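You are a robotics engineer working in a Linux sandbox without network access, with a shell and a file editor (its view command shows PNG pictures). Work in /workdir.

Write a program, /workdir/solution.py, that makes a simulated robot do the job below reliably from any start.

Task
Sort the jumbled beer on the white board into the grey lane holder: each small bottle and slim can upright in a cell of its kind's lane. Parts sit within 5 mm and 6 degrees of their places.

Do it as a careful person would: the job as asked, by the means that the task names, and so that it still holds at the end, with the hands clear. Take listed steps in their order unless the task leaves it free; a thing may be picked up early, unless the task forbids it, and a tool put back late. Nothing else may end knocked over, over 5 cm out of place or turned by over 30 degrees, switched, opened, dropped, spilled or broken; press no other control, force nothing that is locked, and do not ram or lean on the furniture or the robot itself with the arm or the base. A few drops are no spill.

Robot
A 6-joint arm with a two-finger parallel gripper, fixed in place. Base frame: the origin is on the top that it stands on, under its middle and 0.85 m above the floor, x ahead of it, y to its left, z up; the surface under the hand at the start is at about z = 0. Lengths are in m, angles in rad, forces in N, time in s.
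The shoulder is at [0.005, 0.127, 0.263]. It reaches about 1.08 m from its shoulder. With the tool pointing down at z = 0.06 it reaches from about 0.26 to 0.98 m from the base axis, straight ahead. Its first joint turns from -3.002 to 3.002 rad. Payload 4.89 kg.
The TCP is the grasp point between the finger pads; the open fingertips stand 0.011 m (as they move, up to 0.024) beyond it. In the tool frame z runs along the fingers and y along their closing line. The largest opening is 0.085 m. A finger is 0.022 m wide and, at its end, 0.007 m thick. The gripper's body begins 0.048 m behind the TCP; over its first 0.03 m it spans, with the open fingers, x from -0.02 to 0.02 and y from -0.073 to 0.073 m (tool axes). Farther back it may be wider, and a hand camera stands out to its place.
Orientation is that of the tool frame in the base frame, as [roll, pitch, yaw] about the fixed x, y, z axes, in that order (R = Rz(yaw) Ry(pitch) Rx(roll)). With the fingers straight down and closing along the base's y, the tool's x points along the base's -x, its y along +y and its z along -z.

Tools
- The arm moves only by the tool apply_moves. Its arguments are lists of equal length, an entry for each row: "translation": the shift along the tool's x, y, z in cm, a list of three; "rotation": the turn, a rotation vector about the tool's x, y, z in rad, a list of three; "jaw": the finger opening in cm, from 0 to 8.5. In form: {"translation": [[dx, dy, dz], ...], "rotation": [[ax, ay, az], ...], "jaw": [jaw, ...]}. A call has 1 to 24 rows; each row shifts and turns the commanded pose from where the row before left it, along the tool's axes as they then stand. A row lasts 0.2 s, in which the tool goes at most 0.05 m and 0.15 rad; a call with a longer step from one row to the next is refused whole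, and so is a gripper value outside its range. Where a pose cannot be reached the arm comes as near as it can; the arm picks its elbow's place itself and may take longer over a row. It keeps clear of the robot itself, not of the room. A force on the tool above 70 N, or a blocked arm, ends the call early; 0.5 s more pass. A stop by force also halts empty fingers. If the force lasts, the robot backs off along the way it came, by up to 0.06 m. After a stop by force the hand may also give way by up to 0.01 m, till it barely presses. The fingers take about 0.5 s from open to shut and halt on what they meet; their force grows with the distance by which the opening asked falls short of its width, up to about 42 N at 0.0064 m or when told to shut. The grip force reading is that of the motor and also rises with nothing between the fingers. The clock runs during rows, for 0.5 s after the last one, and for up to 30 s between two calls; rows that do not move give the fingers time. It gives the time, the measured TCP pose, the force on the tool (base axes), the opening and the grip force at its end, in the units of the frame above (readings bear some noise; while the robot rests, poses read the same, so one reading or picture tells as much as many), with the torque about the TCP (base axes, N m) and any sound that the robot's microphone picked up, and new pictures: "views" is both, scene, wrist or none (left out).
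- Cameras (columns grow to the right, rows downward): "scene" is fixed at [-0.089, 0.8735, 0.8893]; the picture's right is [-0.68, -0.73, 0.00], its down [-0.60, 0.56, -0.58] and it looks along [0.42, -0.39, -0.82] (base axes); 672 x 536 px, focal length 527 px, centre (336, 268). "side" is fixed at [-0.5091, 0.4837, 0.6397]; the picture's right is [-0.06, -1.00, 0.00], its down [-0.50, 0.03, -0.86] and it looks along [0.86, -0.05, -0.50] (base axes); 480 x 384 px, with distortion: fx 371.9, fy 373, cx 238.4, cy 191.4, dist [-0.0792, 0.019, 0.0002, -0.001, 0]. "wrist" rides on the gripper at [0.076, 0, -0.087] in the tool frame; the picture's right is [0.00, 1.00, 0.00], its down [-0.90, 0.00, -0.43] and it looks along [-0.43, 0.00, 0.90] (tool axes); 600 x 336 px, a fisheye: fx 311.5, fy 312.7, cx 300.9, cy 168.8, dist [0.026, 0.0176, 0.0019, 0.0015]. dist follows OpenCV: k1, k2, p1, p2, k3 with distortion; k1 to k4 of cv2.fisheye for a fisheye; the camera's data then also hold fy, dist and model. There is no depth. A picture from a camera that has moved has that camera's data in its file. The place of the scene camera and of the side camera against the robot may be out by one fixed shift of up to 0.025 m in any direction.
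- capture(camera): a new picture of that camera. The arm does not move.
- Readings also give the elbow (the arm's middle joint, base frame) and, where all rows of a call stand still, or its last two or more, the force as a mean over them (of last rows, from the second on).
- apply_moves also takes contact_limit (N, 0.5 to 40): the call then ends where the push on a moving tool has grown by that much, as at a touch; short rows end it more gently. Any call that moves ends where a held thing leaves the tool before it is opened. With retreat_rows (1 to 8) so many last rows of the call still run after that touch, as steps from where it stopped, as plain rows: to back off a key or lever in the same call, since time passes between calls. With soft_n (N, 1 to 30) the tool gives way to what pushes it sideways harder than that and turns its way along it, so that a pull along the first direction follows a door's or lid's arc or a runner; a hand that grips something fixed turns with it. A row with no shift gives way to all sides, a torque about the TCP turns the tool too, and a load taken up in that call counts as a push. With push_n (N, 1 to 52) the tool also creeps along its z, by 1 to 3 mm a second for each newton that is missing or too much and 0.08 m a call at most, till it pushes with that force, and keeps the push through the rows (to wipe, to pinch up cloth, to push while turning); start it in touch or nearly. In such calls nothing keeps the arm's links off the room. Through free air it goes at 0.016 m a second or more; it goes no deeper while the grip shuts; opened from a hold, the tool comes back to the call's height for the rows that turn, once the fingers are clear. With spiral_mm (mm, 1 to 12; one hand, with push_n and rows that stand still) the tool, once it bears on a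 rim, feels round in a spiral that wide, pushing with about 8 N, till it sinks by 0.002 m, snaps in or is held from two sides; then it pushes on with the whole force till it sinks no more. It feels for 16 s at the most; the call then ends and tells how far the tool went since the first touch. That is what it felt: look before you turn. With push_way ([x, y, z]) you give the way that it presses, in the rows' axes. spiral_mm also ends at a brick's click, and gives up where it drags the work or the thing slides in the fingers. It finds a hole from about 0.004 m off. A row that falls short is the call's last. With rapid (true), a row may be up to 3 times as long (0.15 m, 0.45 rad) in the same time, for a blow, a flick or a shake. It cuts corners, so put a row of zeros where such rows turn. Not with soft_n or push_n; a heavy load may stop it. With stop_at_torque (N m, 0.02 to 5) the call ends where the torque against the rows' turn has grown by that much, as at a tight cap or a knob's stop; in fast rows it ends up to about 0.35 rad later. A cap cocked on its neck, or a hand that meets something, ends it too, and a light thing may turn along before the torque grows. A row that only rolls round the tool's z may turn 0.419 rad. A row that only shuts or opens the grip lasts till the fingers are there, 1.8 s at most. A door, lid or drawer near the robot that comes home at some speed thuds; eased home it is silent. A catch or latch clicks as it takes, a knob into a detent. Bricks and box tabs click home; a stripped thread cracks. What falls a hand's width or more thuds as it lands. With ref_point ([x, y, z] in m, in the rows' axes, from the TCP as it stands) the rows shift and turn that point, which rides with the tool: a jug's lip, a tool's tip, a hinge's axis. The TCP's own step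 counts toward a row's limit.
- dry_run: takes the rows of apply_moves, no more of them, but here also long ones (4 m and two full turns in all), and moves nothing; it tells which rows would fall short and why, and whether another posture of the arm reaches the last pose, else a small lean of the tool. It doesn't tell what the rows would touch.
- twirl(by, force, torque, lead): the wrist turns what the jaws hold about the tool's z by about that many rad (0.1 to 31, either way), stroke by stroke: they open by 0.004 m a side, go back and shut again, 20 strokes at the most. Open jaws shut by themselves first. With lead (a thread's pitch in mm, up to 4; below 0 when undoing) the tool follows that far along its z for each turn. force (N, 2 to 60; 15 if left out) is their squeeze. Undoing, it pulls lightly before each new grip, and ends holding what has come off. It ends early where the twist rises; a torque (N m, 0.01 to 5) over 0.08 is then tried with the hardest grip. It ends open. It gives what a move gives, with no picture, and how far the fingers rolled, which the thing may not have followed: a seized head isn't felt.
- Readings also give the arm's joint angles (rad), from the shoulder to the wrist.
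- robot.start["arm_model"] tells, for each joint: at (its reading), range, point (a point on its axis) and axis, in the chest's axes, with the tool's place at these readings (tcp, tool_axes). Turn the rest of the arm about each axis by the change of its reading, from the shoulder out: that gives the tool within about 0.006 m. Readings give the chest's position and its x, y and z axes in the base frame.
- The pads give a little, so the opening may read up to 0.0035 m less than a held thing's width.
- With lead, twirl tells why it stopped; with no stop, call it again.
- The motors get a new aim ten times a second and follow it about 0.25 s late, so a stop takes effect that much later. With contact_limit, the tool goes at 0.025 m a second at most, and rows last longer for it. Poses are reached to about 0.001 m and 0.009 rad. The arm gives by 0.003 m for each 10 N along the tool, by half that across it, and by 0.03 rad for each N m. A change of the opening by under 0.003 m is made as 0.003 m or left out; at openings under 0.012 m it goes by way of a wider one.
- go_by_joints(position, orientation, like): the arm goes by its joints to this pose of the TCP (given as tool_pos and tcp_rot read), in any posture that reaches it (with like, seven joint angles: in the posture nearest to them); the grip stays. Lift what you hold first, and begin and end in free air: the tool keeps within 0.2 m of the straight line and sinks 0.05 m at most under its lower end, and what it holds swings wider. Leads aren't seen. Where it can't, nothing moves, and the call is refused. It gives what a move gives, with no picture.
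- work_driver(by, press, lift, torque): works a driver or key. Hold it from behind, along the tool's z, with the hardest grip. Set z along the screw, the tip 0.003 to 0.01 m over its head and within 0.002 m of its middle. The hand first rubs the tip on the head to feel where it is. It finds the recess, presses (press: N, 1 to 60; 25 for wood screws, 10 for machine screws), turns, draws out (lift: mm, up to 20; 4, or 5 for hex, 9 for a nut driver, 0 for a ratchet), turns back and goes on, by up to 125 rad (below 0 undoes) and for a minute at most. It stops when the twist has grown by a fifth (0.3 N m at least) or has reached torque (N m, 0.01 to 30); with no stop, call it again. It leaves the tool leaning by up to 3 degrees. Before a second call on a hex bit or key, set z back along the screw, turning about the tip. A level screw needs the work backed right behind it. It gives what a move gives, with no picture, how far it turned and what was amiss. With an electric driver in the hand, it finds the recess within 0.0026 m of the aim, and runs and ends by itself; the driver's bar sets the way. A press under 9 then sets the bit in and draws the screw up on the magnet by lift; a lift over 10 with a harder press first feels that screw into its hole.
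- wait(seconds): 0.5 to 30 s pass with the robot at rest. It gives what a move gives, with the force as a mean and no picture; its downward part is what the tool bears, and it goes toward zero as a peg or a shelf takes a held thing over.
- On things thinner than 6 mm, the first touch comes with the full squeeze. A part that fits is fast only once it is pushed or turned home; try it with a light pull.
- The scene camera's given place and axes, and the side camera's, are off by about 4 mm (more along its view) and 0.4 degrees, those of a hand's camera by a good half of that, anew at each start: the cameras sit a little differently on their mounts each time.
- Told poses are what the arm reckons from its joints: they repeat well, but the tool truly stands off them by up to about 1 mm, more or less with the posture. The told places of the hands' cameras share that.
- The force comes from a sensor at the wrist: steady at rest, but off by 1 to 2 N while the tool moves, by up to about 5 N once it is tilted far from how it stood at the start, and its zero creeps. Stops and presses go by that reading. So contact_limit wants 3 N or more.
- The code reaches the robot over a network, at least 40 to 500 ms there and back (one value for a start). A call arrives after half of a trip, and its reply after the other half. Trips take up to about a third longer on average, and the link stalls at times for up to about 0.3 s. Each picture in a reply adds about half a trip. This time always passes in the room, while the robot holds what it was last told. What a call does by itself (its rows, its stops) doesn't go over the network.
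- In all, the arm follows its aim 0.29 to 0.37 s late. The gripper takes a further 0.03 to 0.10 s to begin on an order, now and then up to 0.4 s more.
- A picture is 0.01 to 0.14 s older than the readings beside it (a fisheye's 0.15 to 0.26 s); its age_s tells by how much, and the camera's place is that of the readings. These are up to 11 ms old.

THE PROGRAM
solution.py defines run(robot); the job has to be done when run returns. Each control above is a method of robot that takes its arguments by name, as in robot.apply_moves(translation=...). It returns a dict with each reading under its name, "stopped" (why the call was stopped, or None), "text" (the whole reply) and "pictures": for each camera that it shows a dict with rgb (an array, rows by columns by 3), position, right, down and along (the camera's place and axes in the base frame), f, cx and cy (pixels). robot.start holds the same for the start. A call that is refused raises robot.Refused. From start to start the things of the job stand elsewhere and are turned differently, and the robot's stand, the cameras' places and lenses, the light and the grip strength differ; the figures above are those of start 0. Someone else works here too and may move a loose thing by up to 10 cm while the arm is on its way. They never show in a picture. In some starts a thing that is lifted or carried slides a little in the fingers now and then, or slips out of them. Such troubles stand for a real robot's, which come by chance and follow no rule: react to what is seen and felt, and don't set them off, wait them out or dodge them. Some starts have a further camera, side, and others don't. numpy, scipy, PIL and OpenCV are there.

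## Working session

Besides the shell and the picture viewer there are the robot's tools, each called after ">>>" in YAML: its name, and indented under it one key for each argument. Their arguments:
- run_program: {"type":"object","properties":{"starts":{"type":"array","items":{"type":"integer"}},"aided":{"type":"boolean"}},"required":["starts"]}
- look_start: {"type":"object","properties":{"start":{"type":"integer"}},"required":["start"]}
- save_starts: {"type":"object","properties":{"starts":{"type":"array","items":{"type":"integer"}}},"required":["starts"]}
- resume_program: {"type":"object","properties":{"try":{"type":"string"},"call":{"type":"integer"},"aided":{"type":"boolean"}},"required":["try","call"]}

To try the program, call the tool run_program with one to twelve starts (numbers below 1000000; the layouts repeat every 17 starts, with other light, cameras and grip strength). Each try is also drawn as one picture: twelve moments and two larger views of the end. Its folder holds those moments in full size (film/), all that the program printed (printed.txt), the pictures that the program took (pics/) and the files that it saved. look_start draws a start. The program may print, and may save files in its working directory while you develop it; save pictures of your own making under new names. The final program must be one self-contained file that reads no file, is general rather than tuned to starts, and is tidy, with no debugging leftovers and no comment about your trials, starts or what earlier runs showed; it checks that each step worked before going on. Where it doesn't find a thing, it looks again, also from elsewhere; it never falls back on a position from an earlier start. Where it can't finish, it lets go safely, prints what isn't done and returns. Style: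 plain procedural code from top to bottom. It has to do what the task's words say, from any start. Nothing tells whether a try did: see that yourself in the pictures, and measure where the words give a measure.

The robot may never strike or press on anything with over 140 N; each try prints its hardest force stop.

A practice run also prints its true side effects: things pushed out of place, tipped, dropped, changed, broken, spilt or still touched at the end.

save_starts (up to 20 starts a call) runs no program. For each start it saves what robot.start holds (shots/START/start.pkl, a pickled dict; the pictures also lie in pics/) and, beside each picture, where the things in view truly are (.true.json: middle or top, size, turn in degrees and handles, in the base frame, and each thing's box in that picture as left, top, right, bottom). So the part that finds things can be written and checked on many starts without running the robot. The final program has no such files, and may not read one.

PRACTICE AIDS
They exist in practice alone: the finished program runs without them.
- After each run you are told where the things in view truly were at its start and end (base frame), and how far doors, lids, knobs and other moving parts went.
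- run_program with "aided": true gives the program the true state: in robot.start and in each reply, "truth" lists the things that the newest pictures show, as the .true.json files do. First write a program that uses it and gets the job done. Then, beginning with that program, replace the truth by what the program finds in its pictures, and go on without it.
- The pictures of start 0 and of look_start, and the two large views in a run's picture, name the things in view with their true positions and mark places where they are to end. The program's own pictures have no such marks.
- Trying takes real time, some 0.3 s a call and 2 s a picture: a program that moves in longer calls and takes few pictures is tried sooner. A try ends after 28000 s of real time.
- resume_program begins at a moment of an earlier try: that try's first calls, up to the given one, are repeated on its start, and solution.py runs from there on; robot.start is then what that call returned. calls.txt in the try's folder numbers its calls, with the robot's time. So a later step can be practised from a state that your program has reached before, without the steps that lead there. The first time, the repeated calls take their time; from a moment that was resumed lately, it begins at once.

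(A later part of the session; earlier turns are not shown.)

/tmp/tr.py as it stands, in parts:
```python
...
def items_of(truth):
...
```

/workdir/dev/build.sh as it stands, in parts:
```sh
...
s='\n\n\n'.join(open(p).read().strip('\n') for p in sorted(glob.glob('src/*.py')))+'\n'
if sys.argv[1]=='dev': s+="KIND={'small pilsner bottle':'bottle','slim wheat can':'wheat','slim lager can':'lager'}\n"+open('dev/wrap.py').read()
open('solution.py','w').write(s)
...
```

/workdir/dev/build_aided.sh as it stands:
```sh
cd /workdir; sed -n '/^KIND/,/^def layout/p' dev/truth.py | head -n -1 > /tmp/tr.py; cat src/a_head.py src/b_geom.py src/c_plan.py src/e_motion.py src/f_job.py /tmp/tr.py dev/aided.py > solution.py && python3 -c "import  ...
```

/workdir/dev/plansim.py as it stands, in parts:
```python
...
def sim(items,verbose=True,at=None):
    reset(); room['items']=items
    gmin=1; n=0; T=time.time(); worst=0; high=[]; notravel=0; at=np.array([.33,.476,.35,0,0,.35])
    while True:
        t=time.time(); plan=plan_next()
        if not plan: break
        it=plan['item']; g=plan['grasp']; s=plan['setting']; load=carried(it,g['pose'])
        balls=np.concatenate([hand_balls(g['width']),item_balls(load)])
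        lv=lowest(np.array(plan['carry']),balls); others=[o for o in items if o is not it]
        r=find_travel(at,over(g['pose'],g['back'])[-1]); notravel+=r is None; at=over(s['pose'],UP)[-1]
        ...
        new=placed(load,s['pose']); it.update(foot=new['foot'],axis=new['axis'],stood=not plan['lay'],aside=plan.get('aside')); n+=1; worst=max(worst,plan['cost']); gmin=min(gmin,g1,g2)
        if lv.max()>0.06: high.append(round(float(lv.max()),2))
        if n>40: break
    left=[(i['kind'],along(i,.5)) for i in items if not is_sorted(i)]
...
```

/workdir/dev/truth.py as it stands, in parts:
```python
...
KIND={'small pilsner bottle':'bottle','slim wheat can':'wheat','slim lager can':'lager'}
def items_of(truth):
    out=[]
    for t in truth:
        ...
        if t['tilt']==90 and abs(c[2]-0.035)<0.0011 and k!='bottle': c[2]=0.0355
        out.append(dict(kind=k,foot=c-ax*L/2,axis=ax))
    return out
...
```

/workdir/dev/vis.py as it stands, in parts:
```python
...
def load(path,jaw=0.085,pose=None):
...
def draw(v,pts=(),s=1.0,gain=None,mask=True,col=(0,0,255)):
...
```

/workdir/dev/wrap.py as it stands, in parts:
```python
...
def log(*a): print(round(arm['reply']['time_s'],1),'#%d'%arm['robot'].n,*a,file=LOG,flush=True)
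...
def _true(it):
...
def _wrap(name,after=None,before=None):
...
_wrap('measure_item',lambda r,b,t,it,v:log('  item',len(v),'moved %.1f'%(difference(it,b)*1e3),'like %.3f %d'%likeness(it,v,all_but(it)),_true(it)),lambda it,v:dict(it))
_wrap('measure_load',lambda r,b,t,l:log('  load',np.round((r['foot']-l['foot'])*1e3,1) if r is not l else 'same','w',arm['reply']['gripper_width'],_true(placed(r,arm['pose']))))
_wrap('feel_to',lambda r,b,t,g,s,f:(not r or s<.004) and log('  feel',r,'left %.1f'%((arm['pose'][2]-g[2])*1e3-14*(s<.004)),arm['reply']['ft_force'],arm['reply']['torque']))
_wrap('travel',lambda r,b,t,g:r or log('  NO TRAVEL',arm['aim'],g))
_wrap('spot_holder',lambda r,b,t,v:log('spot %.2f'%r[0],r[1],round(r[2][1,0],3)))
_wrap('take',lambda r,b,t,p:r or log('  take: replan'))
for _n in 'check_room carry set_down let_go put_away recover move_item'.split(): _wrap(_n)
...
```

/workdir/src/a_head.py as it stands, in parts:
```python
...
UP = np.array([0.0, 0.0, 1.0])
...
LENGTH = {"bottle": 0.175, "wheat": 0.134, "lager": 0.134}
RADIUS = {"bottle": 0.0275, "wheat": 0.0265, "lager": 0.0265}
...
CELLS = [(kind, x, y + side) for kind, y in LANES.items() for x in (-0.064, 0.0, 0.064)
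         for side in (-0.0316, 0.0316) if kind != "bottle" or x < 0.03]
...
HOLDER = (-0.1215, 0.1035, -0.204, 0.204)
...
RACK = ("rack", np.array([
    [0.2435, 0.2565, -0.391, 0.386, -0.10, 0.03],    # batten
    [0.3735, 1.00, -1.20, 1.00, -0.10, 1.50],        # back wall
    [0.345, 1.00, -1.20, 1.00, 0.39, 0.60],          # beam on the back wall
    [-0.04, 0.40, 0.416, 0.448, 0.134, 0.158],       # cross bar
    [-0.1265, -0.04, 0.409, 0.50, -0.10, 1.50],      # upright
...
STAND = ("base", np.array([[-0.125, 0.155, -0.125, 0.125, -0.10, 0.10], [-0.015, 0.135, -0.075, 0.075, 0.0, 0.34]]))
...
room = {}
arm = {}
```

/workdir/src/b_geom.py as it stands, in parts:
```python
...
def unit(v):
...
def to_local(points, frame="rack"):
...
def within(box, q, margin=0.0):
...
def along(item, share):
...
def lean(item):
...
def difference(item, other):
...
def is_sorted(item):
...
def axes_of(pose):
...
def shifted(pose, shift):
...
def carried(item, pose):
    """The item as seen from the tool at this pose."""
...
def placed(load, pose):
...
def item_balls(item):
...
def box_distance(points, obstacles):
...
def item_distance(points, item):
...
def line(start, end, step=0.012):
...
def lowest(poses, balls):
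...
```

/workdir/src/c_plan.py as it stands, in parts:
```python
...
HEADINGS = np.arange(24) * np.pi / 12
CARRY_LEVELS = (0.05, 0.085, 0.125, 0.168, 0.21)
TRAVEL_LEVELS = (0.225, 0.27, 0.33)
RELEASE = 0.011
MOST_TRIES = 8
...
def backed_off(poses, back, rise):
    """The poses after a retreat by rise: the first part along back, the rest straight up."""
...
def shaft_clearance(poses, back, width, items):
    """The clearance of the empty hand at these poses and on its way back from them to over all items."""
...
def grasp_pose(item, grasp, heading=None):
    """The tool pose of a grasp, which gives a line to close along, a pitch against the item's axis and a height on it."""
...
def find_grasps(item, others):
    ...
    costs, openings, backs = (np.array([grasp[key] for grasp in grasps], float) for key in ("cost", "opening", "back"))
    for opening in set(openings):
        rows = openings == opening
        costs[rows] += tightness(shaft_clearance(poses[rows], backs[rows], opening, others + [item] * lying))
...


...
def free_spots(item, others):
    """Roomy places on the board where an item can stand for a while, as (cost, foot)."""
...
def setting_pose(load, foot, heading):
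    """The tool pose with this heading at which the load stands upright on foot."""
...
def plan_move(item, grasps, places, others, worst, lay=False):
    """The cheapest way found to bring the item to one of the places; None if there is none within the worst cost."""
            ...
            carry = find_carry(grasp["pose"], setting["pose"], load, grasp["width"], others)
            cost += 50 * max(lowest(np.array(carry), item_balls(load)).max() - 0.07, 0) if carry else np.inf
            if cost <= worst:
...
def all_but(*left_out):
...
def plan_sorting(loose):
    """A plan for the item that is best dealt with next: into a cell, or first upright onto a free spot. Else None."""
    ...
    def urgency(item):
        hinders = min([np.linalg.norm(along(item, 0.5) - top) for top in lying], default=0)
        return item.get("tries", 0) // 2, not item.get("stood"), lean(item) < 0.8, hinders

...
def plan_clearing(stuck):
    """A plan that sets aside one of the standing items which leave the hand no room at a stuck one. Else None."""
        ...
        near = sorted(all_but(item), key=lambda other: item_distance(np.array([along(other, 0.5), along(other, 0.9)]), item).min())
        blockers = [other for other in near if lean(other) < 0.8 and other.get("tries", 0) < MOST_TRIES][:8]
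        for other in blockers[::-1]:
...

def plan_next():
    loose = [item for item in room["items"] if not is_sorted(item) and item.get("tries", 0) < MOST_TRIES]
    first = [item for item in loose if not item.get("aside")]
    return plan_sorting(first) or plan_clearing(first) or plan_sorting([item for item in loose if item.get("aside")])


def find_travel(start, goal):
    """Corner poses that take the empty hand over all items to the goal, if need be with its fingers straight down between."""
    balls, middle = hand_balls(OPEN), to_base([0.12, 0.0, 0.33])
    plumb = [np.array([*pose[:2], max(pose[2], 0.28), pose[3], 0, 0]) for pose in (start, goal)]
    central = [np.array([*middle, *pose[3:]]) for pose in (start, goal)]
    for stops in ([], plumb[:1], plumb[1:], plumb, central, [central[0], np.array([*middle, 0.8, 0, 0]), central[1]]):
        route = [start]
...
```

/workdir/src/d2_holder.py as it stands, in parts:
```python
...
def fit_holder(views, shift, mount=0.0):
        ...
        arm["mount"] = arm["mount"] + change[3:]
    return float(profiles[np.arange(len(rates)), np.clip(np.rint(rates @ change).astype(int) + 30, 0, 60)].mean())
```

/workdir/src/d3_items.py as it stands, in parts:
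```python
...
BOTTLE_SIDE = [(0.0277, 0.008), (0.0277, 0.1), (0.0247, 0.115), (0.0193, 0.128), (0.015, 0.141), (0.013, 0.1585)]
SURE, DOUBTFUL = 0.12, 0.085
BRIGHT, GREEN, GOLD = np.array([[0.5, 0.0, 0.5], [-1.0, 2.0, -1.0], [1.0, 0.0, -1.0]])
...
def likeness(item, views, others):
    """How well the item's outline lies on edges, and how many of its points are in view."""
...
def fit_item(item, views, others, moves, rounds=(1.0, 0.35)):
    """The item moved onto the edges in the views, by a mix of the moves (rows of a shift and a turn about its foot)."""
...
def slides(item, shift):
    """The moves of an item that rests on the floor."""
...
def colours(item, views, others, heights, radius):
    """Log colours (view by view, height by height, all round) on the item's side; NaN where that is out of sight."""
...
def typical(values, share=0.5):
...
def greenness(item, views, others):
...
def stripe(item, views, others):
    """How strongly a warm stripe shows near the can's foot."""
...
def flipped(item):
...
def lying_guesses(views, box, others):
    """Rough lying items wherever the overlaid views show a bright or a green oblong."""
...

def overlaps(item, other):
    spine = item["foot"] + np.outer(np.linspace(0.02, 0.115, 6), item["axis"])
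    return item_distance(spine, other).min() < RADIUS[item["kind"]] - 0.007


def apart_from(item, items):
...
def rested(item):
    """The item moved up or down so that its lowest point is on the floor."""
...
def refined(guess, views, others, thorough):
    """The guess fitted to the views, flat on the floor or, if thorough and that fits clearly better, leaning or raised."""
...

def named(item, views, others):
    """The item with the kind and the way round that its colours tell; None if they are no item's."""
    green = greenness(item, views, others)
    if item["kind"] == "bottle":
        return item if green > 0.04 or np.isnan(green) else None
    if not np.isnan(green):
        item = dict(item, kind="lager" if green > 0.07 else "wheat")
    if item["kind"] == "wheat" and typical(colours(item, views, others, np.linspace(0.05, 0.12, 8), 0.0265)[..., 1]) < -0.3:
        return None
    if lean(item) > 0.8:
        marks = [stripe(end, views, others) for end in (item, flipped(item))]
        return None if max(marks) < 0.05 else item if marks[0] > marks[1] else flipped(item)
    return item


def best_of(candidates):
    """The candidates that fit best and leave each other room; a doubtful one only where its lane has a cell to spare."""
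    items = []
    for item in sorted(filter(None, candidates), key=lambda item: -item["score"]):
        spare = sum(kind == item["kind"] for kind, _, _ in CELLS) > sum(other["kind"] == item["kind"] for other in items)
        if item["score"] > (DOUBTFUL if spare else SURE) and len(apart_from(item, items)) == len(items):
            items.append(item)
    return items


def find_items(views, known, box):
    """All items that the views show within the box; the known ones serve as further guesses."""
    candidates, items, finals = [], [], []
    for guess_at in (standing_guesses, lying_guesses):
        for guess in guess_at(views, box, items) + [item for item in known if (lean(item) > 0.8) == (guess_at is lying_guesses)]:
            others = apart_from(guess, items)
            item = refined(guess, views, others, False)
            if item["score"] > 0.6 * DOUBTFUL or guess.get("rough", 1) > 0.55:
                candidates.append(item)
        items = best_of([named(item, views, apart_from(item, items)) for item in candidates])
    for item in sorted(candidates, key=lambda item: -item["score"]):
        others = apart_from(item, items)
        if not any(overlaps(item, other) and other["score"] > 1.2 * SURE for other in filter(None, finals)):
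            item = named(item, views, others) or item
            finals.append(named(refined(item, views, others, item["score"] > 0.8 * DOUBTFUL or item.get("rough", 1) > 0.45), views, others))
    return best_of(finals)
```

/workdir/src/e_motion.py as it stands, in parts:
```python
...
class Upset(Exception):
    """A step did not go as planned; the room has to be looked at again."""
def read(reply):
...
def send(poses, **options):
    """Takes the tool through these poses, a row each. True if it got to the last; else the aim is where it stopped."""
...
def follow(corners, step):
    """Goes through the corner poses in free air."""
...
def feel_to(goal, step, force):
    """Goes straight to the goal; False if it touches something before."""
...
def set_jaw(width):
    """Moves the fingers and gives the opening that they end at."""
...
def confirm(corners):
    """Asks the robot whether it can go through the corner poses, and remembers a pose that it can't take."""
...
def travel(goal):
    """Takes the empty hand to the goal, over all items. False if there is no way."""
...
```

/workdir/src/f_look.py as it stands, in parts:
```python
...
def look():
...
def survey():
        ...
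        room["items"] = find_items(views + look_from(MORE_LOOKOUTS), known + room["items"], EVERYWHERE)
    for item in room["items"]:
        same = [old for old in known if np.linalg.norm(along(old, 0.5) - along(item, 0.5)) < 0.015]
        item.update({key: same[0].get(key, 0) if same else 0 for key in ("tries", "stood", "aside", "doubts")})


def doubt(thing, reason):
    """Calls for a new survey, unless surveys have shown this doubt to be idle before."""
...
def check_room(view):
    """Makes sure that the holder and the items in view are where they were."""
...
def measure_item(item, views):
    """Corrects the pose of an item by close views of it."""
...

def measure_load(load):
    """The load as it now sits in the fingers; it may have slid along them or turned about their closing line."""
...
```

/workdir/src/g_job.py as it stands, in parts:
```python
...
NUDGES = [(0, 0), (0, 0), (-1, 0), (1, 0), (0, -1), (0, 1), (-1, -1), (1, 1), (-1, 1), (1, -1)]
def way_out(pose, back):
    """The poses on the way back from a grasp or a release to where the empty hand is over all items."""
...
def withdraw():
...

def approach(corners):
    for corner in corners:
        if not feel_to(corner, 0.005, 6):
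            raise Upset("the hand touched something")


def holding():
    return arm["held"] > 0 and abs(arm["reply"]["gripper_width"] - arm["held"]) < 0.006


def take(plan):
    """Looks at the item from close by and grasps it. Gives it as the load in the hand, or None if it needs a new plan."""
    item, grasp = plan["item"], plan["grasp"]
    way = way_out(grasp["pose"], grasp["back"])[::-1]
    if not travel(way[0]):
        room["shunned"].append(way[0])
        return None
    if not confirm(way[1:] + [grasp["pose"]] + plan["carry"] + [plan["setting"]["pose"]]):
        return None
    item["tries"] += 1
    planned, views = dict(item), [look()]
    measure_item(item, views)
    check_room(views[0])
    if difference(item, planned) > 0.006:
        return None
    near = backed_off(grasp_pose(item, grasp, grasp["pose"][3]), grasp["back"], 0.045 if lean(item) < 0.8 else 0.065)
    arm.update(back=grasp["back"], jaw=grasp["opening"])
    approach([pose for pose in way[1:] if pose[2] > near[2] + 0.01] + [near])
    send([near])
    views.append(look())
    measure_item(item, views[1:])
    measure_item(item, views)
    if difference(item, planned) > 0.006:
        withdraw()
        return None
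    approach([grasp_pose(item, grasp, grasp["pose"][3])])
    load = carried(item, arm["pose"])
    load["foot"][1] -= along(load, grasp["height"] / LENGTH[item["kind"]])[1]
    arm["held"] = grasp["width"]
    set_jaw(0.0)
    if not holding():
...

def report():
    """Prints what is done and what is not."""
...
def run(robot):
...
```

```bash
cd /workdir && ls runs/010_start10/pics | head -8; cat >> dev/vis.py <<'E'
import copy
class Run:
    def __init__(s,name):
        s.name=name; d=f'/workdir/runs/{name}'; s.states=pickle.load(open(d+'/states.pkl','rb')); s.rec={r['n']:r for r in pickle.load(open(d+'/rec.pkl','rb'))}
        s.files=[f for f in sorted(glob.glob(d+'/pics/*.png'),key=lambda f:int(os.path.basename(f).split('_')[0])) if not os.path.basename(f).startswith('000_')]
        assert len(s.files)==len(s.states),(len(s.files),len(s.states))
        s.log=open(d+'/log.txt').read().splitlines()
    def at(s,n):
        """index of the last picture taken up to call n"""
        return max(i for i,st in enumerate(s.states) if st['n']<=n)
    def restore(s,i):
        st=copy.deepcopy(s.states[i]); room.clear(); room.update(st['room']); arm.clear(); arm.update(st['arm'])
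    def view(s,i):
        st=s.states[i]; keep=arm.get('pose'); v=load(s.files[i],st['jaw'],st['arm']['pose']); arm['pose']=keep; return v
    def truth(s,i):
        return [t for t in s.rec[s.states[i]['n']]['reply'].get('truth') or [] if t['name'] in KIND]
    def surveys(s):
        return [int(l.split()[1][1:]) for l in s.log if ' SURVEY ' in l]
    def survey(s,n):
        """views and merged truth of the survey that ended at call n; restores the state (mount and holder as found after it)"""
        j=s.at(n); i=j
        while i>0 and j-i<17 and s.states[i-1]['jaw']>.08 and s.states[i]['n']-s.states[i-1]['n']<=5 and not np.allclose(s.states[i]['arm']['pose'][2:],[.35,0,0,.35],atol=.012): i-=1
        s.restore(j)
        if j+1<len(s.states) and not arm['mount'].any():
            nx=copy.deepcopy(s.states[j+1]); arm['mount']=nx['arm']['mount']; room['holder']=nx['room']['holder']; room['rack']=nx['room']['rack']
        T={}
        for k in range(i,j+1):
            for t in s.truth(k): T[(t['name'],tuple(np.round(t['centre'],2)))]=t
        T=list({(t['name'],tuple(t['centre'])):t for t in T.values()}.values())
        return [s.view(k) for k in range(i,j+1)],T
def versus(F,T):
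    out=[]; used=set(); E=[]
    for t in T:
        d=[np.linalg.norm(along(f,.5)-t['centre']) for f in F]; i=int(np.argmin(d)) if F else 0
        if not F or d[i]>.025: out.append(f"MISSED {t['name']} {t['centre']} tilt {t['tilt']}"); continue
        f=F[i]; used.add(i); E.append((d[i]*1e3,f.get('score',0)))
        if f['kind']!=KIND[t['name']] or abs(np.degrees(lean(f))-t['tilt'])>3 or d[i]>.0035: out.append(f"OFF {t['name']}->{f['kind']} {t['centre']} tilt {t['tilt']}->{np.degrees(lean(f)):.0f} d {(along(f,.5)-t['centre'])*1e3} sc {f.get('score',0):.3f}")
    out+=[f"PHANTOM {f['kind']} {along(f,.5)} lean {lean(f):.2f} sc {f.get('score',0):.3f}" for i,f in enumerate(F) if i not in used]
    E=np.array(E or [[0,0]])
    return f"n {len(F)}/{len(T)} err med {np.median(E[:,0]):.1f} max {E[:,0].max():.1f} minscore {E[:,1].min():.3f}"+''.join('\n    '+o for o in out)
E
cat > /tmp/t4.py <<'E'
exec(open('/workdir/dev/vis.py').read())
for name,k in (('010_start10',2),('010_start0',-1),('010_start3',-1),('010_start7',-1)):
    R=Run(name); n=R.surveys()[k]; V,T=R.survey(n); print(name,n,len(V),len(T))
    I=items_of(T)
    for it in I:
        o=[x for x in I if x is not it]
        if within(HOLDER,to_local(it['foot'],'holder')):
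            f=fit_item(it,V,o,slides(it,.002))
            br=typical(colours(f,V,o,np.linspace(0.05,0.12,8),0.0265)[...,1])
            print('  ',it['kind'],it['foot'][:2],'like %.3f %d'%likeness(f,V,o),'green %.2f'%greenness(f,V,o),'bright %.2f'%br, named(f,V,o) is not None)
    if name=='010_start0': cv2.imwrite('/tmp/a.png',np.vstack([np.hstack([draw(V[0]),draw(V[5])]),np.hstack([draw(V[6]),draw(V[7])])]))
E
python3 /tmp/t4.py
```

```text
000_scene.json
000_scene.png
000_side.json
000_side.png
000_wrist.json
000_wrist.png
004_wrist.json
004_wrist.png
010_start10 406 10 16
   bottle [0.198 0.577] like 0.165 742 green 0.32 bright -0.95 True
   bottle [0.198 0.64 ] like 0.173 631 green 0.36 bright -0.98 True
   wheat [0.197 0.444] like 0.197 549 green 0.00 bright -0.58 False
   wheat [0.197 0.507] like 0.202 548 green 0.00 bright -0.40 False
   wheat [0.263 0.506] like 0.244 755 green 0.01 bright -0.29 True
   lager [0.326 0.373] like 0.214 835 green 0.55 bright -0.77 True
   lager [0.197 0.374] like 0.182 522 green 0.35 bright -0.84 True
   lager [0.261 0.31 ] like 0.215 368 green 0.39 bright -0.95 True
   lager [0.261 0.372] like 0.221 641 green 0.44 bright -0.98 True
010_start0 544 8 16
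   bottle [0.198 0.577] like 0.185 430 green 0.32 bright -0.28 True
   bottle [0.263 0.64 ] like 0.203 561 green 0.39 bright -0.73 True
   bottle [0.198 0.64 ] like 0.177 570 green 0.40 bright -0.24 True
   bottle [0.261 0.578] like 0.194 296 green 0.29 bright -1.10 True
   wheat [0.197 0.444] like 0.211 246 green -0.00 bright 0.54 True
   wheat [0.26  0.443] like 0.158 103 green 0.01 bright -0.76 False
   wheat [0.198 0.508] like 0.199 214 green 0.00 bright 0.34 True
   wheat [0.324 0.507] like 0.198 101 green 0.00 bright -0.24 True
   wheat [0.262 0.507] like 0.211 92 green 0.00 bright -0.70 False
   wheat [0.325 0.444] like 0.172 135 green 0.01 bright -0.59 False
   lager [0.325 0.309] like 0.208 266 green 0.21 bright -0.79 True
   lager [0.197 0.311] like 0.163 205 green 0.35 bright -0.30 True
   lager [0.326 0.373] like 0.190 171 green 0.25 bright -0.63 True
   lager [0.197 0.372] like 0.196 228 green 0.44 bright 0.13 True
   lager [0.261 0.31 ] like 0.209 267 green 0.26 bright -1.16 True
   lager [0.262 0.372] like 0.189 143 green 0.20 bright -1.34 True
010_start3 649 8 16
   bottle [0.262 0.577] like 0.203 298 green 0.39 bright -1.19 True
   bottle [0.198 0.64 ] like 0.197 587 green 0.34 bright -0.42 True
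   bottle [0.261 0.641] like 0.204 558 green 0.37 bright -0.71 True
   bottle [0.198 0.576] like 0.203 428 green 0.37 bright -0.45 True
   wheat [0.261 0.444] like 0.174 106 green 0.03 bright -0.62 False
   wheat [0.197 0.444] like 0.222 235 green -0.00 bright 0.26 True
   wheat [0.198 0.506] like 0.211 215 green 0.00 bright 0.24 True
   wheat [0.262 0.508] like 0.212 92 green 0.01 bright -0.44 False
   wheat [0.327 0.507] like 0.188 123 green 0.00 bright -0.20 True
   wheat [0.327 0.443] like 0.178 157 green 0.02 bright -0.45 False
   lager [0.326 0.31 ] like 0.194 276 green 0.30 bright -0.87 True
   lager [0.198 0.309] like 0.190 202 green 0.49 bright -0.28 True
   lager [0.326 0.372] like 0.204 169 green 0.29 bright -0.68 True
   lager [0.263 0.373] like 0.200 155 green 0.43 bright -1.37 True
   lager [0.261 0.31 ] like 0.210 265 green 0.37 bright -1.12 True
   lager [0.197 0.373] like 0.219 225 green 0.50 bright -0.32 True
010_start7 558 8 16
   bottle [0.262 0.578] like 0.197 306 green 0.28 bright -1.07 True
   bottle [0.198 0.64 ] like 0.199 595 green 0.34 bright -0.48 True
   bottle [0.198 0.576] like 0.200 439 green 0.33 bright -0.46 True
   bottle [0.262 0.64 ] like 0.213 560 green 0.38 bright -0.94 True
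   wheat [0.197 0.508] like 0.215 214 green 0.00 bright 0.29 True
   wheat [0.26  0.444] like 0.165 109 green 0.02 bright -0.53 False
   wheat [0.197 0.444] like 0.210 249 green 0.01 bright 0.44 True
   wheat [0.325 0.507] like 0.199 108 green 0.01 bright -0.38 False
   wheat [0.261 0.506] like 0.206 100 green 0.02 bright -0.47 False
   wheat [0.325 0.443] like 0.197 159 green 0.02 bright -0.55 False
   lager [0.325 0.31 ] like 0.206 263 green 0.22 bright -0.81 True
   lager [0.197 0.31 ] like 0.187 218 green 0.44 bright -0.16 True
   lager [0.325 0.372] like 0.222 180 green 0.33 bright -0.82 True
   lager [0.262 0.31 ] like 0.227 277 green 0.29 bright -1.20 True
   lager [0.197 0.373] like 0.217 230 green 0.53 bright -0.15 True
   lager [0.262 0.372] like 0.203 157 green 0.19 bright -1.29 True
```

```bash
cd /workdir && for s in 3 7 0; do echo == $s; grep -E "UPSET|SURVEY|NO TRAVEL|DRY|replan|ANEW|gone|STOP|HEARD" runs/010_start$s/log.txt | cut -c1-200; done; grep -B6 "holder has moved" runs/010_start3/log.txt | cut -c1-170; for s in 0 3 7; do grep "feel" runs/010_start$s/log.txt | awk '{printf "%s ", $6}'; echo; done; grep -c . runs/010_start3/calls.txt
```

```text
== 3
58.3 #33 SURVEY 16 sorted 0 holder [0.2619 0.475 ] 0.0001 mount [ 1.2  0.8 -3.8 -7.1  2.1 -5.3] cpu 17
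411.5 #175   ANEW (array([0.4404, 0.474 ]), array([-1.31,  0.  ,  0.91]), np.float64(0.1))
586.4 #254   ANEW (array([0.4104, 0.219 ]), array([-1.05,  0.  , -0.84]), np.float64(3.2))
732.0 #317   ANEW (array([0.4404, 0.594 ]), array([ 1.57, -0.01, -1.06]), np.float64(5.1))
1048.1 #464 UPSET in check_room the holder has moved [ 0.3264  0.3098  0.2172  2.3526 -0.0056  0.003 ] 0.064
1095.3 #495 SURVEY 16 sorted 14 holder [0.2619 0.475 ] 0.0001 mount [ 1.2  0.8 -3.8 -7.1  2.1 -5.3] cpu 14
1095.3 #495      gone wheat [0.198  0.4424 0.08  ] [0. 0. 1.]
1126.4 #502 UPSET in check_room a wheat is not where it was [ 0.4171  0.8829  0.2189 -1.5688 -0.0053  0.332 ] 0.0851
1170.1 #532 SURVEY 16 sorted 14 holder [0.2619 0.475 ] 0.0001 mount [ 1.2  0.8 -3.8 -7.1  2.1 -5.3] cpu 16
1203.9 #539 UPSET in check_room a wheat is not where it was [ 0.4178  0.888   0.2193 -1.5729 -0.0032  0.489 ] 0.0851
1247.7 #569 SURVEY 16 sorted 14 holder [0.2619 0.475 ] 0.0001 mount [ 1.2  0.8 -3.8 -7.1  2.1 -5.3] cpu 13
1421.7 #649 SURVEY 15 sorted 14 holder [0.2619 0.475 ] 0.0001 mount [ 1.2  0.8 -3.8 -7.1  2.1 -5.3] cpu 43
1421.7 #649      gone wheat [0.2624 0.5074 0.08  ] [0. 0. 1.]
1421.7 #649      gone bottle [0.2649 0.6422 0.1005] [0. 0. 1.]
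== 7
51.0 #33 SURVEY 16 sorted 0 holder [0.2604 0.475 ] -0.0001 mount [-0.   1.6 -7.1 -2.4 -4.3 -1.5] cpu 17
372.2 #184   ANEW (array([0.2604, 0.3094]), array([ 1.57, -0.  ,  0.03]), np.float64(0.1))
932.1 #470   ANEW (array([0.4239, 0.144 ]), array([2.09, 0.  , 0.7 ]), np.float64(0.0))
1085.5 #558 SURVEY 16 sorted 15 holder [0.2604 0.475 ] -0.0001 mount [-0.   1.6 -7.1 -2.4 -4.3 -1.5] cpu 43
1085.5 #558      gone wheat [0.1959 0.4434 0.08  ] [0. 0. 1.]
== 0
64.4 #33 SURVEY 16 sorted 0 holder [0.2615 0.4763] -0.0015 mount [ 2.6 -1.9 -1.7 -4.1  1.6  2. ] cpu 16
754.4 #309   ANEW (array([0.3205, 0.8052]), array([ 2.35, -0.  , -1.04]), np.float64(0.3))
1306.4 #544 SURVEY 16 sorted 15 holder [0.2615 0.4763] -0.0015 mount [ 2.6 -1.9 -1.7 -4.1  1.6  2. ] cpu 39
1306.4 #544      gone wheat [0.2626 0.508  0.08  ] [0. 0. 1.]
1023.9 #453   item 1 moved 0.1 like 0.184 98 err [ 0.9 -1.4  0. ] tilt 0/0 
1023.9 #453   item 2 moved 0.0 like 0.195 190 err [ 0.9 -1.4  0. ] tilt 0/0 
1032.2 #457   load same w 0.0528 err [ 0.2 -1.6  0.4] tilt 0/0 
1036.7 #459   load same w 0.0528 err [ 0.8 -0.1  0.6] tilt 0/0 
1043.1 #461   feel False left 0.3 [0.5, -0.2, -2.4] [0.02, 0.07, 0.02]
1048.1 #464   item 1 moved 1.1 like 0.251 94 err [ 1.5 -0.3  0. ] tilt 0/0 
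1048.1 #464 UPSET in check_room the holder has moved [ 0.3264  0.3098  0.2172  2.3526 -0.0056  0.003 ] 0.064
0.4 0.6 1.0 0.3 0.4 0.1 0.1 1.7 0.2 0.5 0.7 0.5 0.6 2.8 0.7 0.2 0.2 1.1 0.4 0.3 0.4 0.2 
0.9 0.6 -0.4 0.4 3.0 2.7 -0.1 -3.1 0.2 1.8 0.1 7.1 0.2 0.5 0.7 0.4 -0.6 0.4 -0.0 0.3 0.3 0.3 2.5 
0.3 0.6 1.8 0.2 -0.1 0.1 0.0 0.5 0.5 0.3 0.5 1.9 0.2 1.9 0.1 2.3 -0.0 -0.0 0.1 0.2 0.3 -0.7 0.2 
651
```

View /tmp/a.png

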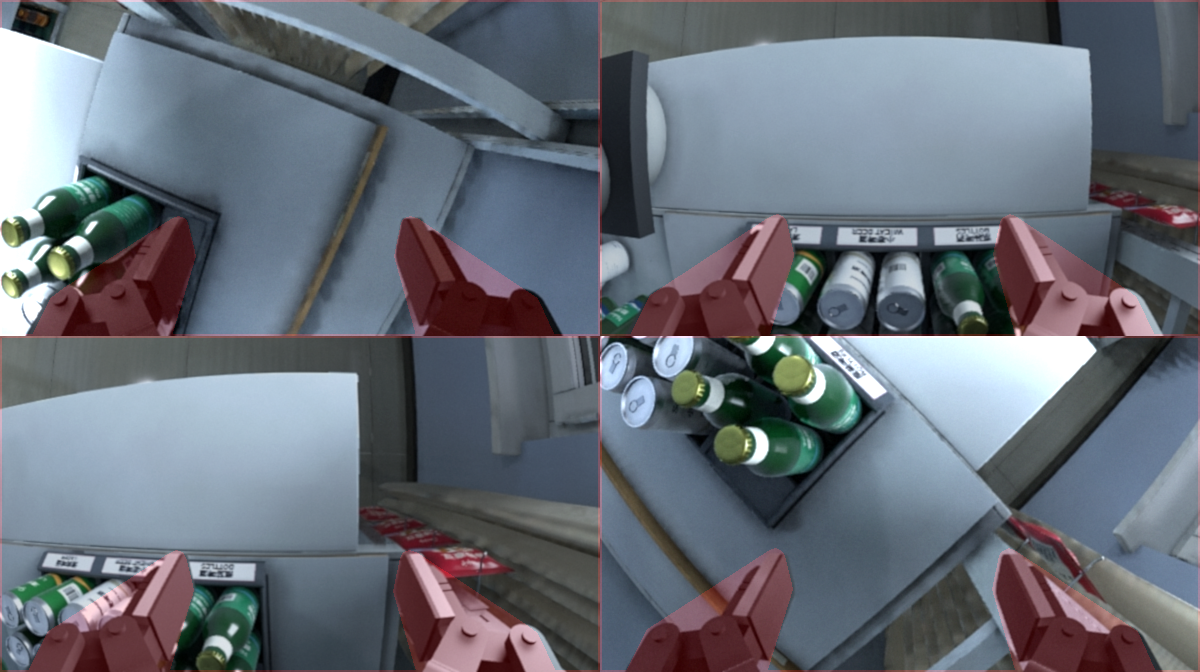

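```bash
cd /workdir && python3 - <<'E'
def sub(p,a,b,n=1):
    s=open(p).read(); assert s.count(a)>=1,(p,a); s=s.replace(a,b); open(p,'w').write(s)
def between(p,a,b,new):
    s=open(p).read(); i=s.index(a); j=s.index(b,i) if b else len(s); open(p,'w').write(s[:i]+new+s[j:])
p='src/d3_items.py'
sub(p,"SURE, DOUBTFUL = 0.12, 0.085","CERTAIN, SURE, DOUBTFUL = 0.145, 0.12, 0.085")
sub(p,'''def overlaps(item, other):
    spine = item["foot"] + np.outer(np.linspace(0.02, 0.115, 6), item["axis"])
    return item_distance(spine, other).min() < RADIUS[item["kind"]] - 0.007
''','''def spine(item):
    return item["foot"] + np.outer(np.linspace(0.02, 0.115, 6), item["axis"])


def overlaps(item, other):
    return item_distance(spine(item), other).min() < RADIUS[item["kind"]] - 0.007
''')
between(p,"def named(",None,'''def named(item, views, others):
    """The item with the kind and the way round that its colours tell; None if it is new and they are no item's."""
    green, fitting = greenness(item, views, others), True
    if item["kind"] == "bottle":
        return item if green > 0.04 or np.isnan(green) else None
    if not np.isnan(green):
        item = dict(item, kind="lager" if green > 0.07 else "wheat")
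    if item["kind"] == "wheat":
        fitting = not typical(colours(item, views, others, np.linspace(0.05, 0.12, 8), 0.0265)[..., 1]) < -0.3
    if lean(item) > 0.8:
        marks = [stripe(end, views, others) for end in (item, flipped(item))]
        item = flipped(item) if marks[1] > max(marks[0], 0.05) else item
        fitting &= max(marks) > 0.05
    return item if fitting or "tried" in item or item["score"] > CERTAIN else None


def best_of(candidates):
    """The candidates that fit best and have room; a doubtful one only where its lane has a cell to spare."""
    items = []
    for item in sorted(filter(None, candidates), key=lambda item: -item["score"]):
        spare = sum(kind == item["kind"] for kind, _, _ in CELLS) > sum(other["kind"] == item["kind"] for other in items)
        roomy = len(apart_from(item, items)) == len(items) and box_distance(spine(item), [RACK, STAND]).min() > 0.008
        if roomy and item["score"] > (DOUBTFUL if spare else SURE):
            items.append(item)
    return items


def taken_by(item, items):
    return any(overlaps(item, other) and other["score"] > CERTAIN for other in filter(None, items))


def find_items(views, known, box):
    """All items that the views show within the box; those known from before are looked for first."""
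    candidates = [refined(item, views, apart_from(item, known), False) for item in known]
    items, finals = best_of(candidates), []
    for guess_at in (standing_guesses, lying_guesses):
        for guess in guess_at(views, box, [item for item in items if item["score"] > SURE]):
            if not taken_by(guess, items):
                item = refined(guess, views, apart_from(guess, items), False)
                candidates += [item] * (item["score"] > 0.6 * DOUBTFUL or guess["rough"] > 0.55)
        items = best_of([named(item, views, apart_from(item, items)) for item in candidates])
    for item in sorted(candidates, key=lambda item: -item["score"]):
        if not taken_by(item, finals):
            others = apart_from(item, items)
            item = named(item, views, others) or item
            finals.append(named(refined(item, views, others, item["score"] > 0.8 * DOUBTFUL or item["rough"] > 0.45), views, others))
    return best_of(finals)
''')
p='src/d2_holder.py'
sub(p,"    return float(profiles[np.arange(len(rates)), np.clip(np.rint(rates @ change).astype(int) + 30, 0, 60)].mean())",
      "    return float(profiles[np.arange(len(rates)), np.clip(np.rint(rates @ change).astype(int) + 30, 0, 60)].sum() / (len(rates) + 60))")
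p='src/c_plan.py'
sub(p,"CARRY_LEVELS = (0.05, 0.085, 0.125, 0.168, 0.21)","CARRY_LEVELS = (0.057, 0.09, 0.128, 0.168, 0.21)")
sub(p,"    for opening in set(openings):\n","""    for pose in item["tried"]:
        costs += 6 * (np.abs((poses - pose) / [0.03, 0.03, 0.03, 0.4, 0.15, 0.3]).max(1) < 1)
    for opening in set(openings):
""")
sub(p,'item.get("tries", 0) // 2','len(item["tried"]) // 2')
sub(p,'other.get("tries", 0) < MOST_TRIES','len(other["tried"]) < MOST_TRIES')
sub(p,"max() - 0.07, 0)","max() - 0.075, 0)")
between(p,"def plan_next():","def find_travel",'''def plan_next():
    """The next move: first for what lies or leans in the holder, last for what was set aside. None if there is none."""
    loose = [item for item in room["items"] if not is_sorted(item) and len(item["tried"]) < MOST_TRIES]
    strays = [item for item in loose if within(HOLDER, to_local(along(item, 0.5), "holder"), 0.02)]
    for group in (strays, [item for item in loose if not item.get("aside")]):
        plan = plan_sorting(group) or plan_clearing(group)
        if plan:
            return plan
    return plan_sorting([item for item in loose if item.get("aside")])


''')
p='src/f_look.py'
between(p,'    for item in room["items"]:\n        same = [old','def doubt','''    for item in room["items"]:
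        same = [old for old in known if np.linalg.norm(along(old, 0.5) - along(item, 0.5)) < 0.015] + [{}]
        item.update({key: same[0].get(key, 0) for key in ("stood", "aside", "doubts")}, tried=same[0].get("tried", []))


''')
between(p,"def measure_load(load):",None,'''def sight_load(load):
    """The load as a new picture shows it in the fingers; it may have slid along them or turned about their closing line."""
    view, item = look(), placed(load, arm["pose"])
    closing, axis = axes_of(arm["pose"])[:, 1], item["axis"]
    across, sideways = unit(np.cross(closing, axis)), load["axis"][2] > -0.85
    moves = np.array([[*0.005 * axis, 0, 0, 0], [*(0.007 if sideways else 0.002) * across, 0, 0, 0], [*0.0005 * closing, 0, 0, 0]]
                     + [[*np.cross(way, item["foot"] - arm["pose"][:3]), *way] for way in (0.03 * closing, 0.004 * across)])
    starts = [0 * axis, -0.008 * axis, -0.018 * axis] + [0.014 * across, -0.014 * across] * int(sideways)
    fits = [item] + [fit_item(dict(item, foot=item["foot"] + start), [view], room["items"], moves, (1.0, 0.3)) for start in starts]
    scores = [likeness(fit, [view], room["items"])[0] for fit in fits]
    return carried(fits[np.argmax(scores)], arm["pose"]) if max(scores) > 0.1 else load


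def measure_load(least=0.003):
    """Follows the load's slide in the fingers since it was last seen, if that is over the least. Gives its size."""
    load, before, seen = arm["load"], arm["seen"], sight_load(arm["seen"])
    slid = dict(before, foot=before["foot"] + ((seen["foot"] - before["foot"]) @ before["axis"]) * before["axis"])
    arm["seen"] = now = next(option for option in (before, slid, seen) if difference(option, seen) < least)
    arm["load"] = dict(load, foot=load["foot"] + now["foot"] - before["foot"], axis=unit(load["axis"] + now["axis"] - before["axis"]))
    return difference(now, before)
''')
p='src/g_job.py'
between(p,"def approach(","def report",'''def approach(corners):
    for corner in corners:
        if not feel_to(corner, 0.005, 6) and np.linalg.norm((arm["pose"] - corner)[:3]) > 0.005:
            raise Upset("the hand touched something")


def holding():
    return arm["reply"]["gripper_width"] > 0.6 * arm["held"] > 0


def take(plan):
    """Looks at the item from close by and grasps it. False if it needs a new plan."""
    item, grasp = plan["item"], plan["grasp"]
    way = way_out(grasp["pose"], grasp["back"])[::-1]
    if not travel(way[0]):
        room["shunned"].append(way[0])
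        return False
    if not confirm(way[1:] + [grasp["pose"]] + plan["carry"] + [plan["setting"]["pose"]]):
        return False
    planned, views = dict(item), [look()]
    measure_item(item, views)
    check_room(views[0])
    if lean(item) > 0.8 and item["kind"] != "bottle":
        item.update(named(item, views, all_but(item)), kind=item["kind"])
    if difference(item, planned) > 0.006:
        return False
    item["tried"] = item["tried"] + [grasp["pose"]]
    near = backed_off(grasp_pose(item, grasp, grasp["pose"][3]), grasp["back"], 0.045 if lean(item) < 0.8 else 0.065)
    arm.update(back=grasp["back"], jaw=grasp["opening"])
    approach([pose for pose in way[1:] if pose[2] > near[2] + 0.01] + [near])
    send([arm["aim"]])
    views.append(look())
    measure_item(item, views[1:])
    measure_item(item, views)
    if difference(item, planned) > 0.006:
        withdraw()
        return False
    approach([grasp_pose(item, grasp, grasp["pose"][3])])
    load = carried(item, arm["pose"])
    load["foot"][1] -= along(load, grasp["height"] / LENGTH[item["kind"]])[1]
    if abs(set_jaw(0.0) - grasp["width"]) > 0.005:
        set_jaw(grasp["opening"])
        raise Upset(f"the fingers did not close on the {item['kind']}")
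    room["items"] = all_but(item)
    seen = sight_load(load)
    arm.update(held=grasp["width"], seen=seen, load=load if difference(seen, load) < 0.0045 and lean(item) % (np.pi / 2) < 0.01 else seen)
    return True


def plan_anew(places):
    """A plan that brings the load from where it is now to one of the places."""
    grasp = dict(pose=arm["aim"].copy(), width=arm["held"], pitch=0.0, height=0.0, cost=0.0)
    return plan_move(placed(arm["load"], arm["aim"]), [grasp], places, room["items"], 60)


def carry(plan):
    """Lifts the load and takes it to over its place, by a new way if it slides in the fingers. Gives the plan that it went by."""
    follow([plan["carry"][0] + (arm["aim"] - plan["grasp"]["pose"]) * [1, 1, 0, 1, 1, 1]], 0.01)
    arm["back"] = UP
    if measure_load() > 0.005:
        plan = not plan["lay"] and plan_anew([(0.0, plan["setting"]["foot"])])
        if not plan:
            raise Upset(f"the {arm['load']['kind']} has slid in the fingers")
        follow(plan["carry"][:1], 0.01)
    follow(plan["carry"][1:], 0.025)
    return plan


def set_down(plan):
    """Lowers the load until it rests on its place; where it lands on a rim, again and a little to one side."""
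    kind, foot, heading = arm["load"]["kind"], plan["setting"]["foot"], plan["setting"]["pose"][3]
    for attempt, nudge in enumerate(NUDGES):
        slide = measure_load(0.0015 if attempt else 0.003)
        goal = plan["setting"]["pose"] if plan["lay"] else setting_pose(arm["load"], foot, heading)
        if slide > 0.005 and shaft_clearance(goal[None], UP, arm["held"] + RELEASE, room["items"])[0] < 0.001:
            raise Upset(f"the {kind} has slid in the fingers")
        goal = shifted(goal, 0.0025 * room["holder"][1] @ [*nudge, 0])
        follow([shifted(goal, max(arm["aim"][2] - goal[2], 0.03) * UP)], 0.008)
        touched = not feel_to(shifted(goal, -0.014 * UP), 0.0025, 6)
        if not holding():
            raise Upset(f"the {kind} has slipped out of the fingers")
        if touched and arm["pose"][2] > goal[2] + 0.0025:
            measure_load(0.002)
        left = placed(arm["load"], arm["pose"])["foot"][2] - foot[2]
        if touched and left < 0.003 + 0.01 * plan["lay"]:
            return
        follow([shifted(arm["aim"], max(0.03 - left, 0.008) * UP)], 0.008)
        if left > 0.032:
            break
    raise Upset(f"the {kind} won't go down")


def let_go():
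    """Opens the fingers a little, draws the hand out and gives the item as it was left."""
    item = dict(placed(arm["load"], arm["pose"]), tried=[], doubts=0)
    if lean(item) < 0.1:
        item = rested(dict(item, axis=UP))
    room["items"].append(item)
    width, arm["held"] = max(arm["held"], arm["reply"]["gripper_width"]), 0.0
    set_jaw(width + RELEASE)
    withdraw()
    return item


def move_item(plan):
    if take(plan):
        set_down(carry(plan))
        item = let_go()
        item.update(stood=not plan["lay"], aside=plan.get("aside"))
        if abs(arm["aim"][5]) < 0.4:
            view = look()
            measure_item(item, [view])
            check_room(view)


def put_away():
    """Stands the load on a free spot or, failing that, lowers it by touch where it is, and lets go."""
    for _ in range(3):
        try:
            measure_load()
            plan = plan_anew(free_spots(placed(arm["load"], arm["pose"]), room["items"]))
            if plan:
                set_down(carry(plan))
                let_go()
                return
        except Upset:
            if not holding():
                return
    feel_to(shifted(arm["aim"], -lowest(arm["aim"][None], item_balls(arm["load"]))[0] * UP), 0.003, 6)
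    let_go()


def recover():
    """Frees the hand after an upset and takes it out from among the items."""
    if holding():
        put_away()
    arm["held"] = 0.0
    withdraw()


''')
p='dev/wrap.py'
between(p,"_wrap('measure_load'","_wrap('feel_to'","""_wrap('measure_load',lambda r,b,t,*a:log('  load',np.round((arm['load']['foot']-b['foot'])*1e3,1) if r else 'same','w',arm['reply']['gripper_width'],_true(placed(arm['load'],arm['pose']))),lambda *a:dict(arm['load']))
""")
sub(p,"_wrap('take',lambda r,b,t,p:r or log('  take: replan'))","_wrap('take',lambda r,b,t,p:log('  took bias',np.round((arm['seen']['foot']-arm['load']['foot'])*1e3,1),_true(placed(arm['load'],arm['pose']))) if r else log('  take: replan'))")
p='dev/vis.py'
sub(p,"while i>0 and j-i<17 and s.states[i-1]['jaw']>.08 and s.states[i]['n']-s.states[i-1]['n']<=5 and not np.allclose(s.states[i]['arm']['pose'][2:],[.35,0,0,.35],atol=.012): i-=1","while i>0 and not np.allclose(s.states[i]['arm']['pose'],[.3315,.475,.35,0,0,.35],atol=.02): i-=1")
sub(p,"        s.restore(j)\n","        s.restore(i)\n        for it in room['items']: it.setdefault('tried',[]); it.setdefault('rough',1)\n")
sub('dev/truth.py',"out.append(dict(kind=k,foot=c-ax*L/2,axis=ax))","out.append(dict(kind=k,foot=c-ax*L/2,axis=ax,tried=[]))")
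sub('dev/plansim.py',"lv.max()>0.06","lv.max()>0.07")
E
cat > dev/resurvey.py <<'E'
exec(open('/workdir/dev/vis.py').read())
# usage: resurvey.py [fresh] run[:k,k] ...
fresh='fresh' in sys.argv
for a in sys.argv[1:]:
    if a=='fresh': continue
    name,*ks=a.split(':'); R=Run(name); S=R.surveys()
    for k in (map(int,ks[0].split(',')) if ks else range(len(S))):
        V,T=R.survey(S[k]); t=time.time(); known=[] if fresh else room['items']
        F=find_items(V[:10],known,(-0.2,0.38,-0.44,0.44))
        print(name,k,S[k],len(V),'known',len(known),f'{time.time()-t:.0f}s',versus(F,T),flush=True)
E
(OMP_NUM_THREADS=1 python3 dev/resurvey.py 010_start10:0,1,2,3,4,6,7,8 010_start0:-1 010_start3:-1 010_start7:-1 > /tmp/o1 2>&1 & OMP_NUM_THREADS=1 python3 dev/resurvey.py fresh 010_start10:2,3,4,6,7 010_start0:-1 010_start3:-1 010_start7:-1 >/tmp/o2 2>&1; wait); cat /tmp/o1; echo FRESH; cat /tmp/o2
```

```text
010_start10 0 33 10 known 0 15s n 16/16 err med 1.2 max 2.5 minscore 0.134
010_start10 1 121 10 known 15 13s n 17/16 err med 0.9 max 1.9 minscore 0.132
    PHANTOM wheat [0.2981 0.5059 0.0282] lean 1.60 sc 0.148
010_start10 2 406 10 known 15 16s n 16/16 err med 0.6 max 1.6 minscore 0.133
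010_start10 3 487 10 known 15 12s n 15/16 err med 0.8 max 3.5 minscore 0.136
    MISSED slim wheat can [0.175, 0.44, 0.065] tilt 62
    OFF slim wheat can->wheat [0.293, 0.45, 0.062] tilt 65->65 d [1.0157 0.6182 3.2952] sc 0.193
010_start10 4 624 10 known 16 12s n 15/16 err med 0.6 max 3.4 minscore 0.156
    MISSED slim wheat can [0.175, 0.441, 0.065] tilt 62
010_start10 6 850 10 known 15 16s n 15/16 err med 0.5 max 2.6 minscore 0.152
    MISSED slim wheat can [0.173, 0.422, 0.066] tilt 60
010_start10 7 904 10 known 16 16s n 15/16 err med 0.5 max 4.0 minscore 0.154
    MISSED slim wheat can [0.173, 0.422, 0.066] tilt 60
    OFF slim wheat can->wheat [0.213, 0.493, 0.054] tilt 75->73 d [1.9437 0.9083 3.3877] sc 0.173
010_start10 8 945 10 known 16 13s n 15/16 err med 0.5 max 3.5 minscore 0.153
    MISSED slim wheat can [0.173, 0.422, 0.066] tilt 60
    OFF slim wheat can->wheat [0.213, 0.493, 0.054] tilt 75->75 d [2.1237 1.0124 2.6305] sc 0.170
010_start0 -1 544 18 known 16 14s n 16/16 err med 1.1 max 1.7 minscore 0.160
010_start3 -1 649 18 known 16 14s n 16/16 err med 0.8 max 1.0 minscore 0.167
010_start7 -1 558 18 known 16 12s n 16/16 err med 1.0 max 2.0 minscore 0.169
FRESH
010_start10 2 406 10 known 0 16s n 16/16 err med 0.6 max 1.5 minscore 0.133
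010_start10 3 487 10 known 0 14s n 15/16 err med 0.9 max 3.5 minscore 0.136
    MISSED slim wheat can [0.175, 0.44, 0.065] tilt 62
    OFF slim wheat can->wheat [0.293, 0.45, 0.062] tilt 65->65 d [1.0157 0.6182 3.2952] sc 0.193
010_start10 4 624 10 known 0 11s n 15/16 err med 0.6 max 3.1 minscore 0.156
    MISSED slim wheat can [0.175, 0.441, 0.065] tilt 62
010_start10 6 850 10 known 0 12s n 15/16 err med 0.5 max 2.6 minscore 0.152
    MISSED slim wheat can [0.173, 0.422, 0.066] tilt 60
010_start10 7 904 10 known 0 13s n 15/16 err med 0.5 max 4.0 minscore 0.154
    MISSED slim wheat can [0.173, 0.422, 0.066] tilt 60
    OFF slim wheat can->wheat [0.213, 0.493, 0.054] tilt 75->73 d [1.9437 0.9083 3.3877] sc 0.173
010_start0 -1 544 18 known 0 13s n 16/16 err med 1.1 max 1.7 minscore 0.160
010_start3 -1 649 18 known 0 14s n 16/16 err med 0.8 max 1.0 minscore 0.167
010_start7 -1 558 18 known 0 11s n 16/16 err med 1.0 max 2.0 minscore 0.169
```

```bash
cd /workdir && cat > /tmp/t5.py <<'E'
exec(open('/workdir/dev/vis.py').read())
R=Run('010_start10'); S=R.surveys()
V,T=R.survey(S[3])
cv2.imwrite('/tmp/a.png',np.vstack([np.hstack([draw(V[0],mask=0),draw(V[6],mask=0)]),np.hstack([draw(V[7],mask=0),draw(V[9],mask=0)])]))
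print([t for t in T if 20<t['tilt']<85])
F=find_items(V,room['items'],(-0.2,0.38,-0.44,0.44))
for g in lying_guesses(V,(-0.2,0.38,-0.44,0.44),F):
    if np.linalg.norm(along(g,.5)[:2]-[.175,.44])<.06: print(g['kind'],along(g,.5),g['axis'],g['rough'],refined(g,V,F,False)['score'],refined(g,V,F,True)['score'])
for f in F:
    if lean(f)>.3: print(f['kind'],along(f,.5),typical(colours(f,V,apart_from(f,F),np.linspace(0.05,0.12,8),0.0265)[...,1]),stripe(f,V,apart_from(f,F)))
V,T=R.survey(S[1]); F=find_items(V,room['items'],(-0.2,0.38,-0.44,0.44))
for f in F:
    if lean(f)>.3: print(f['kind'],along(f,.5),typical(colours(f,V,apart_from(f,F),np.linspace(0.05,0.12,8),0.0265)[...,1]),stripe(f,V,apart_from(f,F)))
E
python3 /tmp/t5.py
```

```text
[{'name': 'slim wheat can', 'centre': [0.175, 0.44, 0.065], 'size': [0.053, 0.053, 0.134], 'yaw': -139.0, 'tilt': 62, 'foot_top_z': [0.002, 0.127]}, {'name': 'slim wheat can', 'centre': [0.293, 0.45, 0.062], 'size': [0.053, 0.053, 0.134], 'yaw': -97.0, 'tilt': 65, 'foot_top_z': [0.007, 0.117]}]
bottle [0.1973 0.3907 0.0586] [0. 1. 0.] 0.1763221025466919 0.030970343674899075 0.05060364707501348
lager [0.1973 0.4022 0.0586] [0. 1. 0.] 0.1715356409549713 0.06053091306707368 0.06053091306707368
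bottle [0.1973 0.4227 0.0586] [0. 1. 0.] 0.1715356409549713 0.05986014029754258 0.05986014029754258
wheat [0.2003 0.4414 0.0586] [0.9914 0.1305 0.    ] 0.38731998205184937 0.10210031668520647 0.10210031668520647
wheat [0.2223 0.4434 0.0586] [0.9914 0.1305 0.    ] 0.3416934311389923 0.10062246135574707 0.10062246135574707
wheat [0.1823 0.4394 0.0586] [0.9914 0.1305 0.    ] 0.3343358635902405 0.08057573638127549 0.10248847301646943
wheat [0.294  0.4506 0.0653] -0.04115653038024902 0.11194980144500732
wheat [0.1743 0.1738 0.036 ] 0.30324459075927734 0.09833574295043945
wheat [0.302  0.8209 0.036 ] 0.22693610191345215 0.14177274703979492
lager [0.1727 0.7786 0.036 ] -0.015270233154296875 0.5863147974014282
lager [0.4378 0.3199 0.036 ] -0.26274538040161133 0.6913256645202637
wheat [0.4184 0.5321 0.036 ] 0.4755220413208008 0.1207270622253418
wheat [0.2981 0.5059 0.0282] -0.6687909364700317 0.020391345024108887
wheat [0.1749 0.1734 0.036 ] 0.5827944278717041 0.09743297100067139
```

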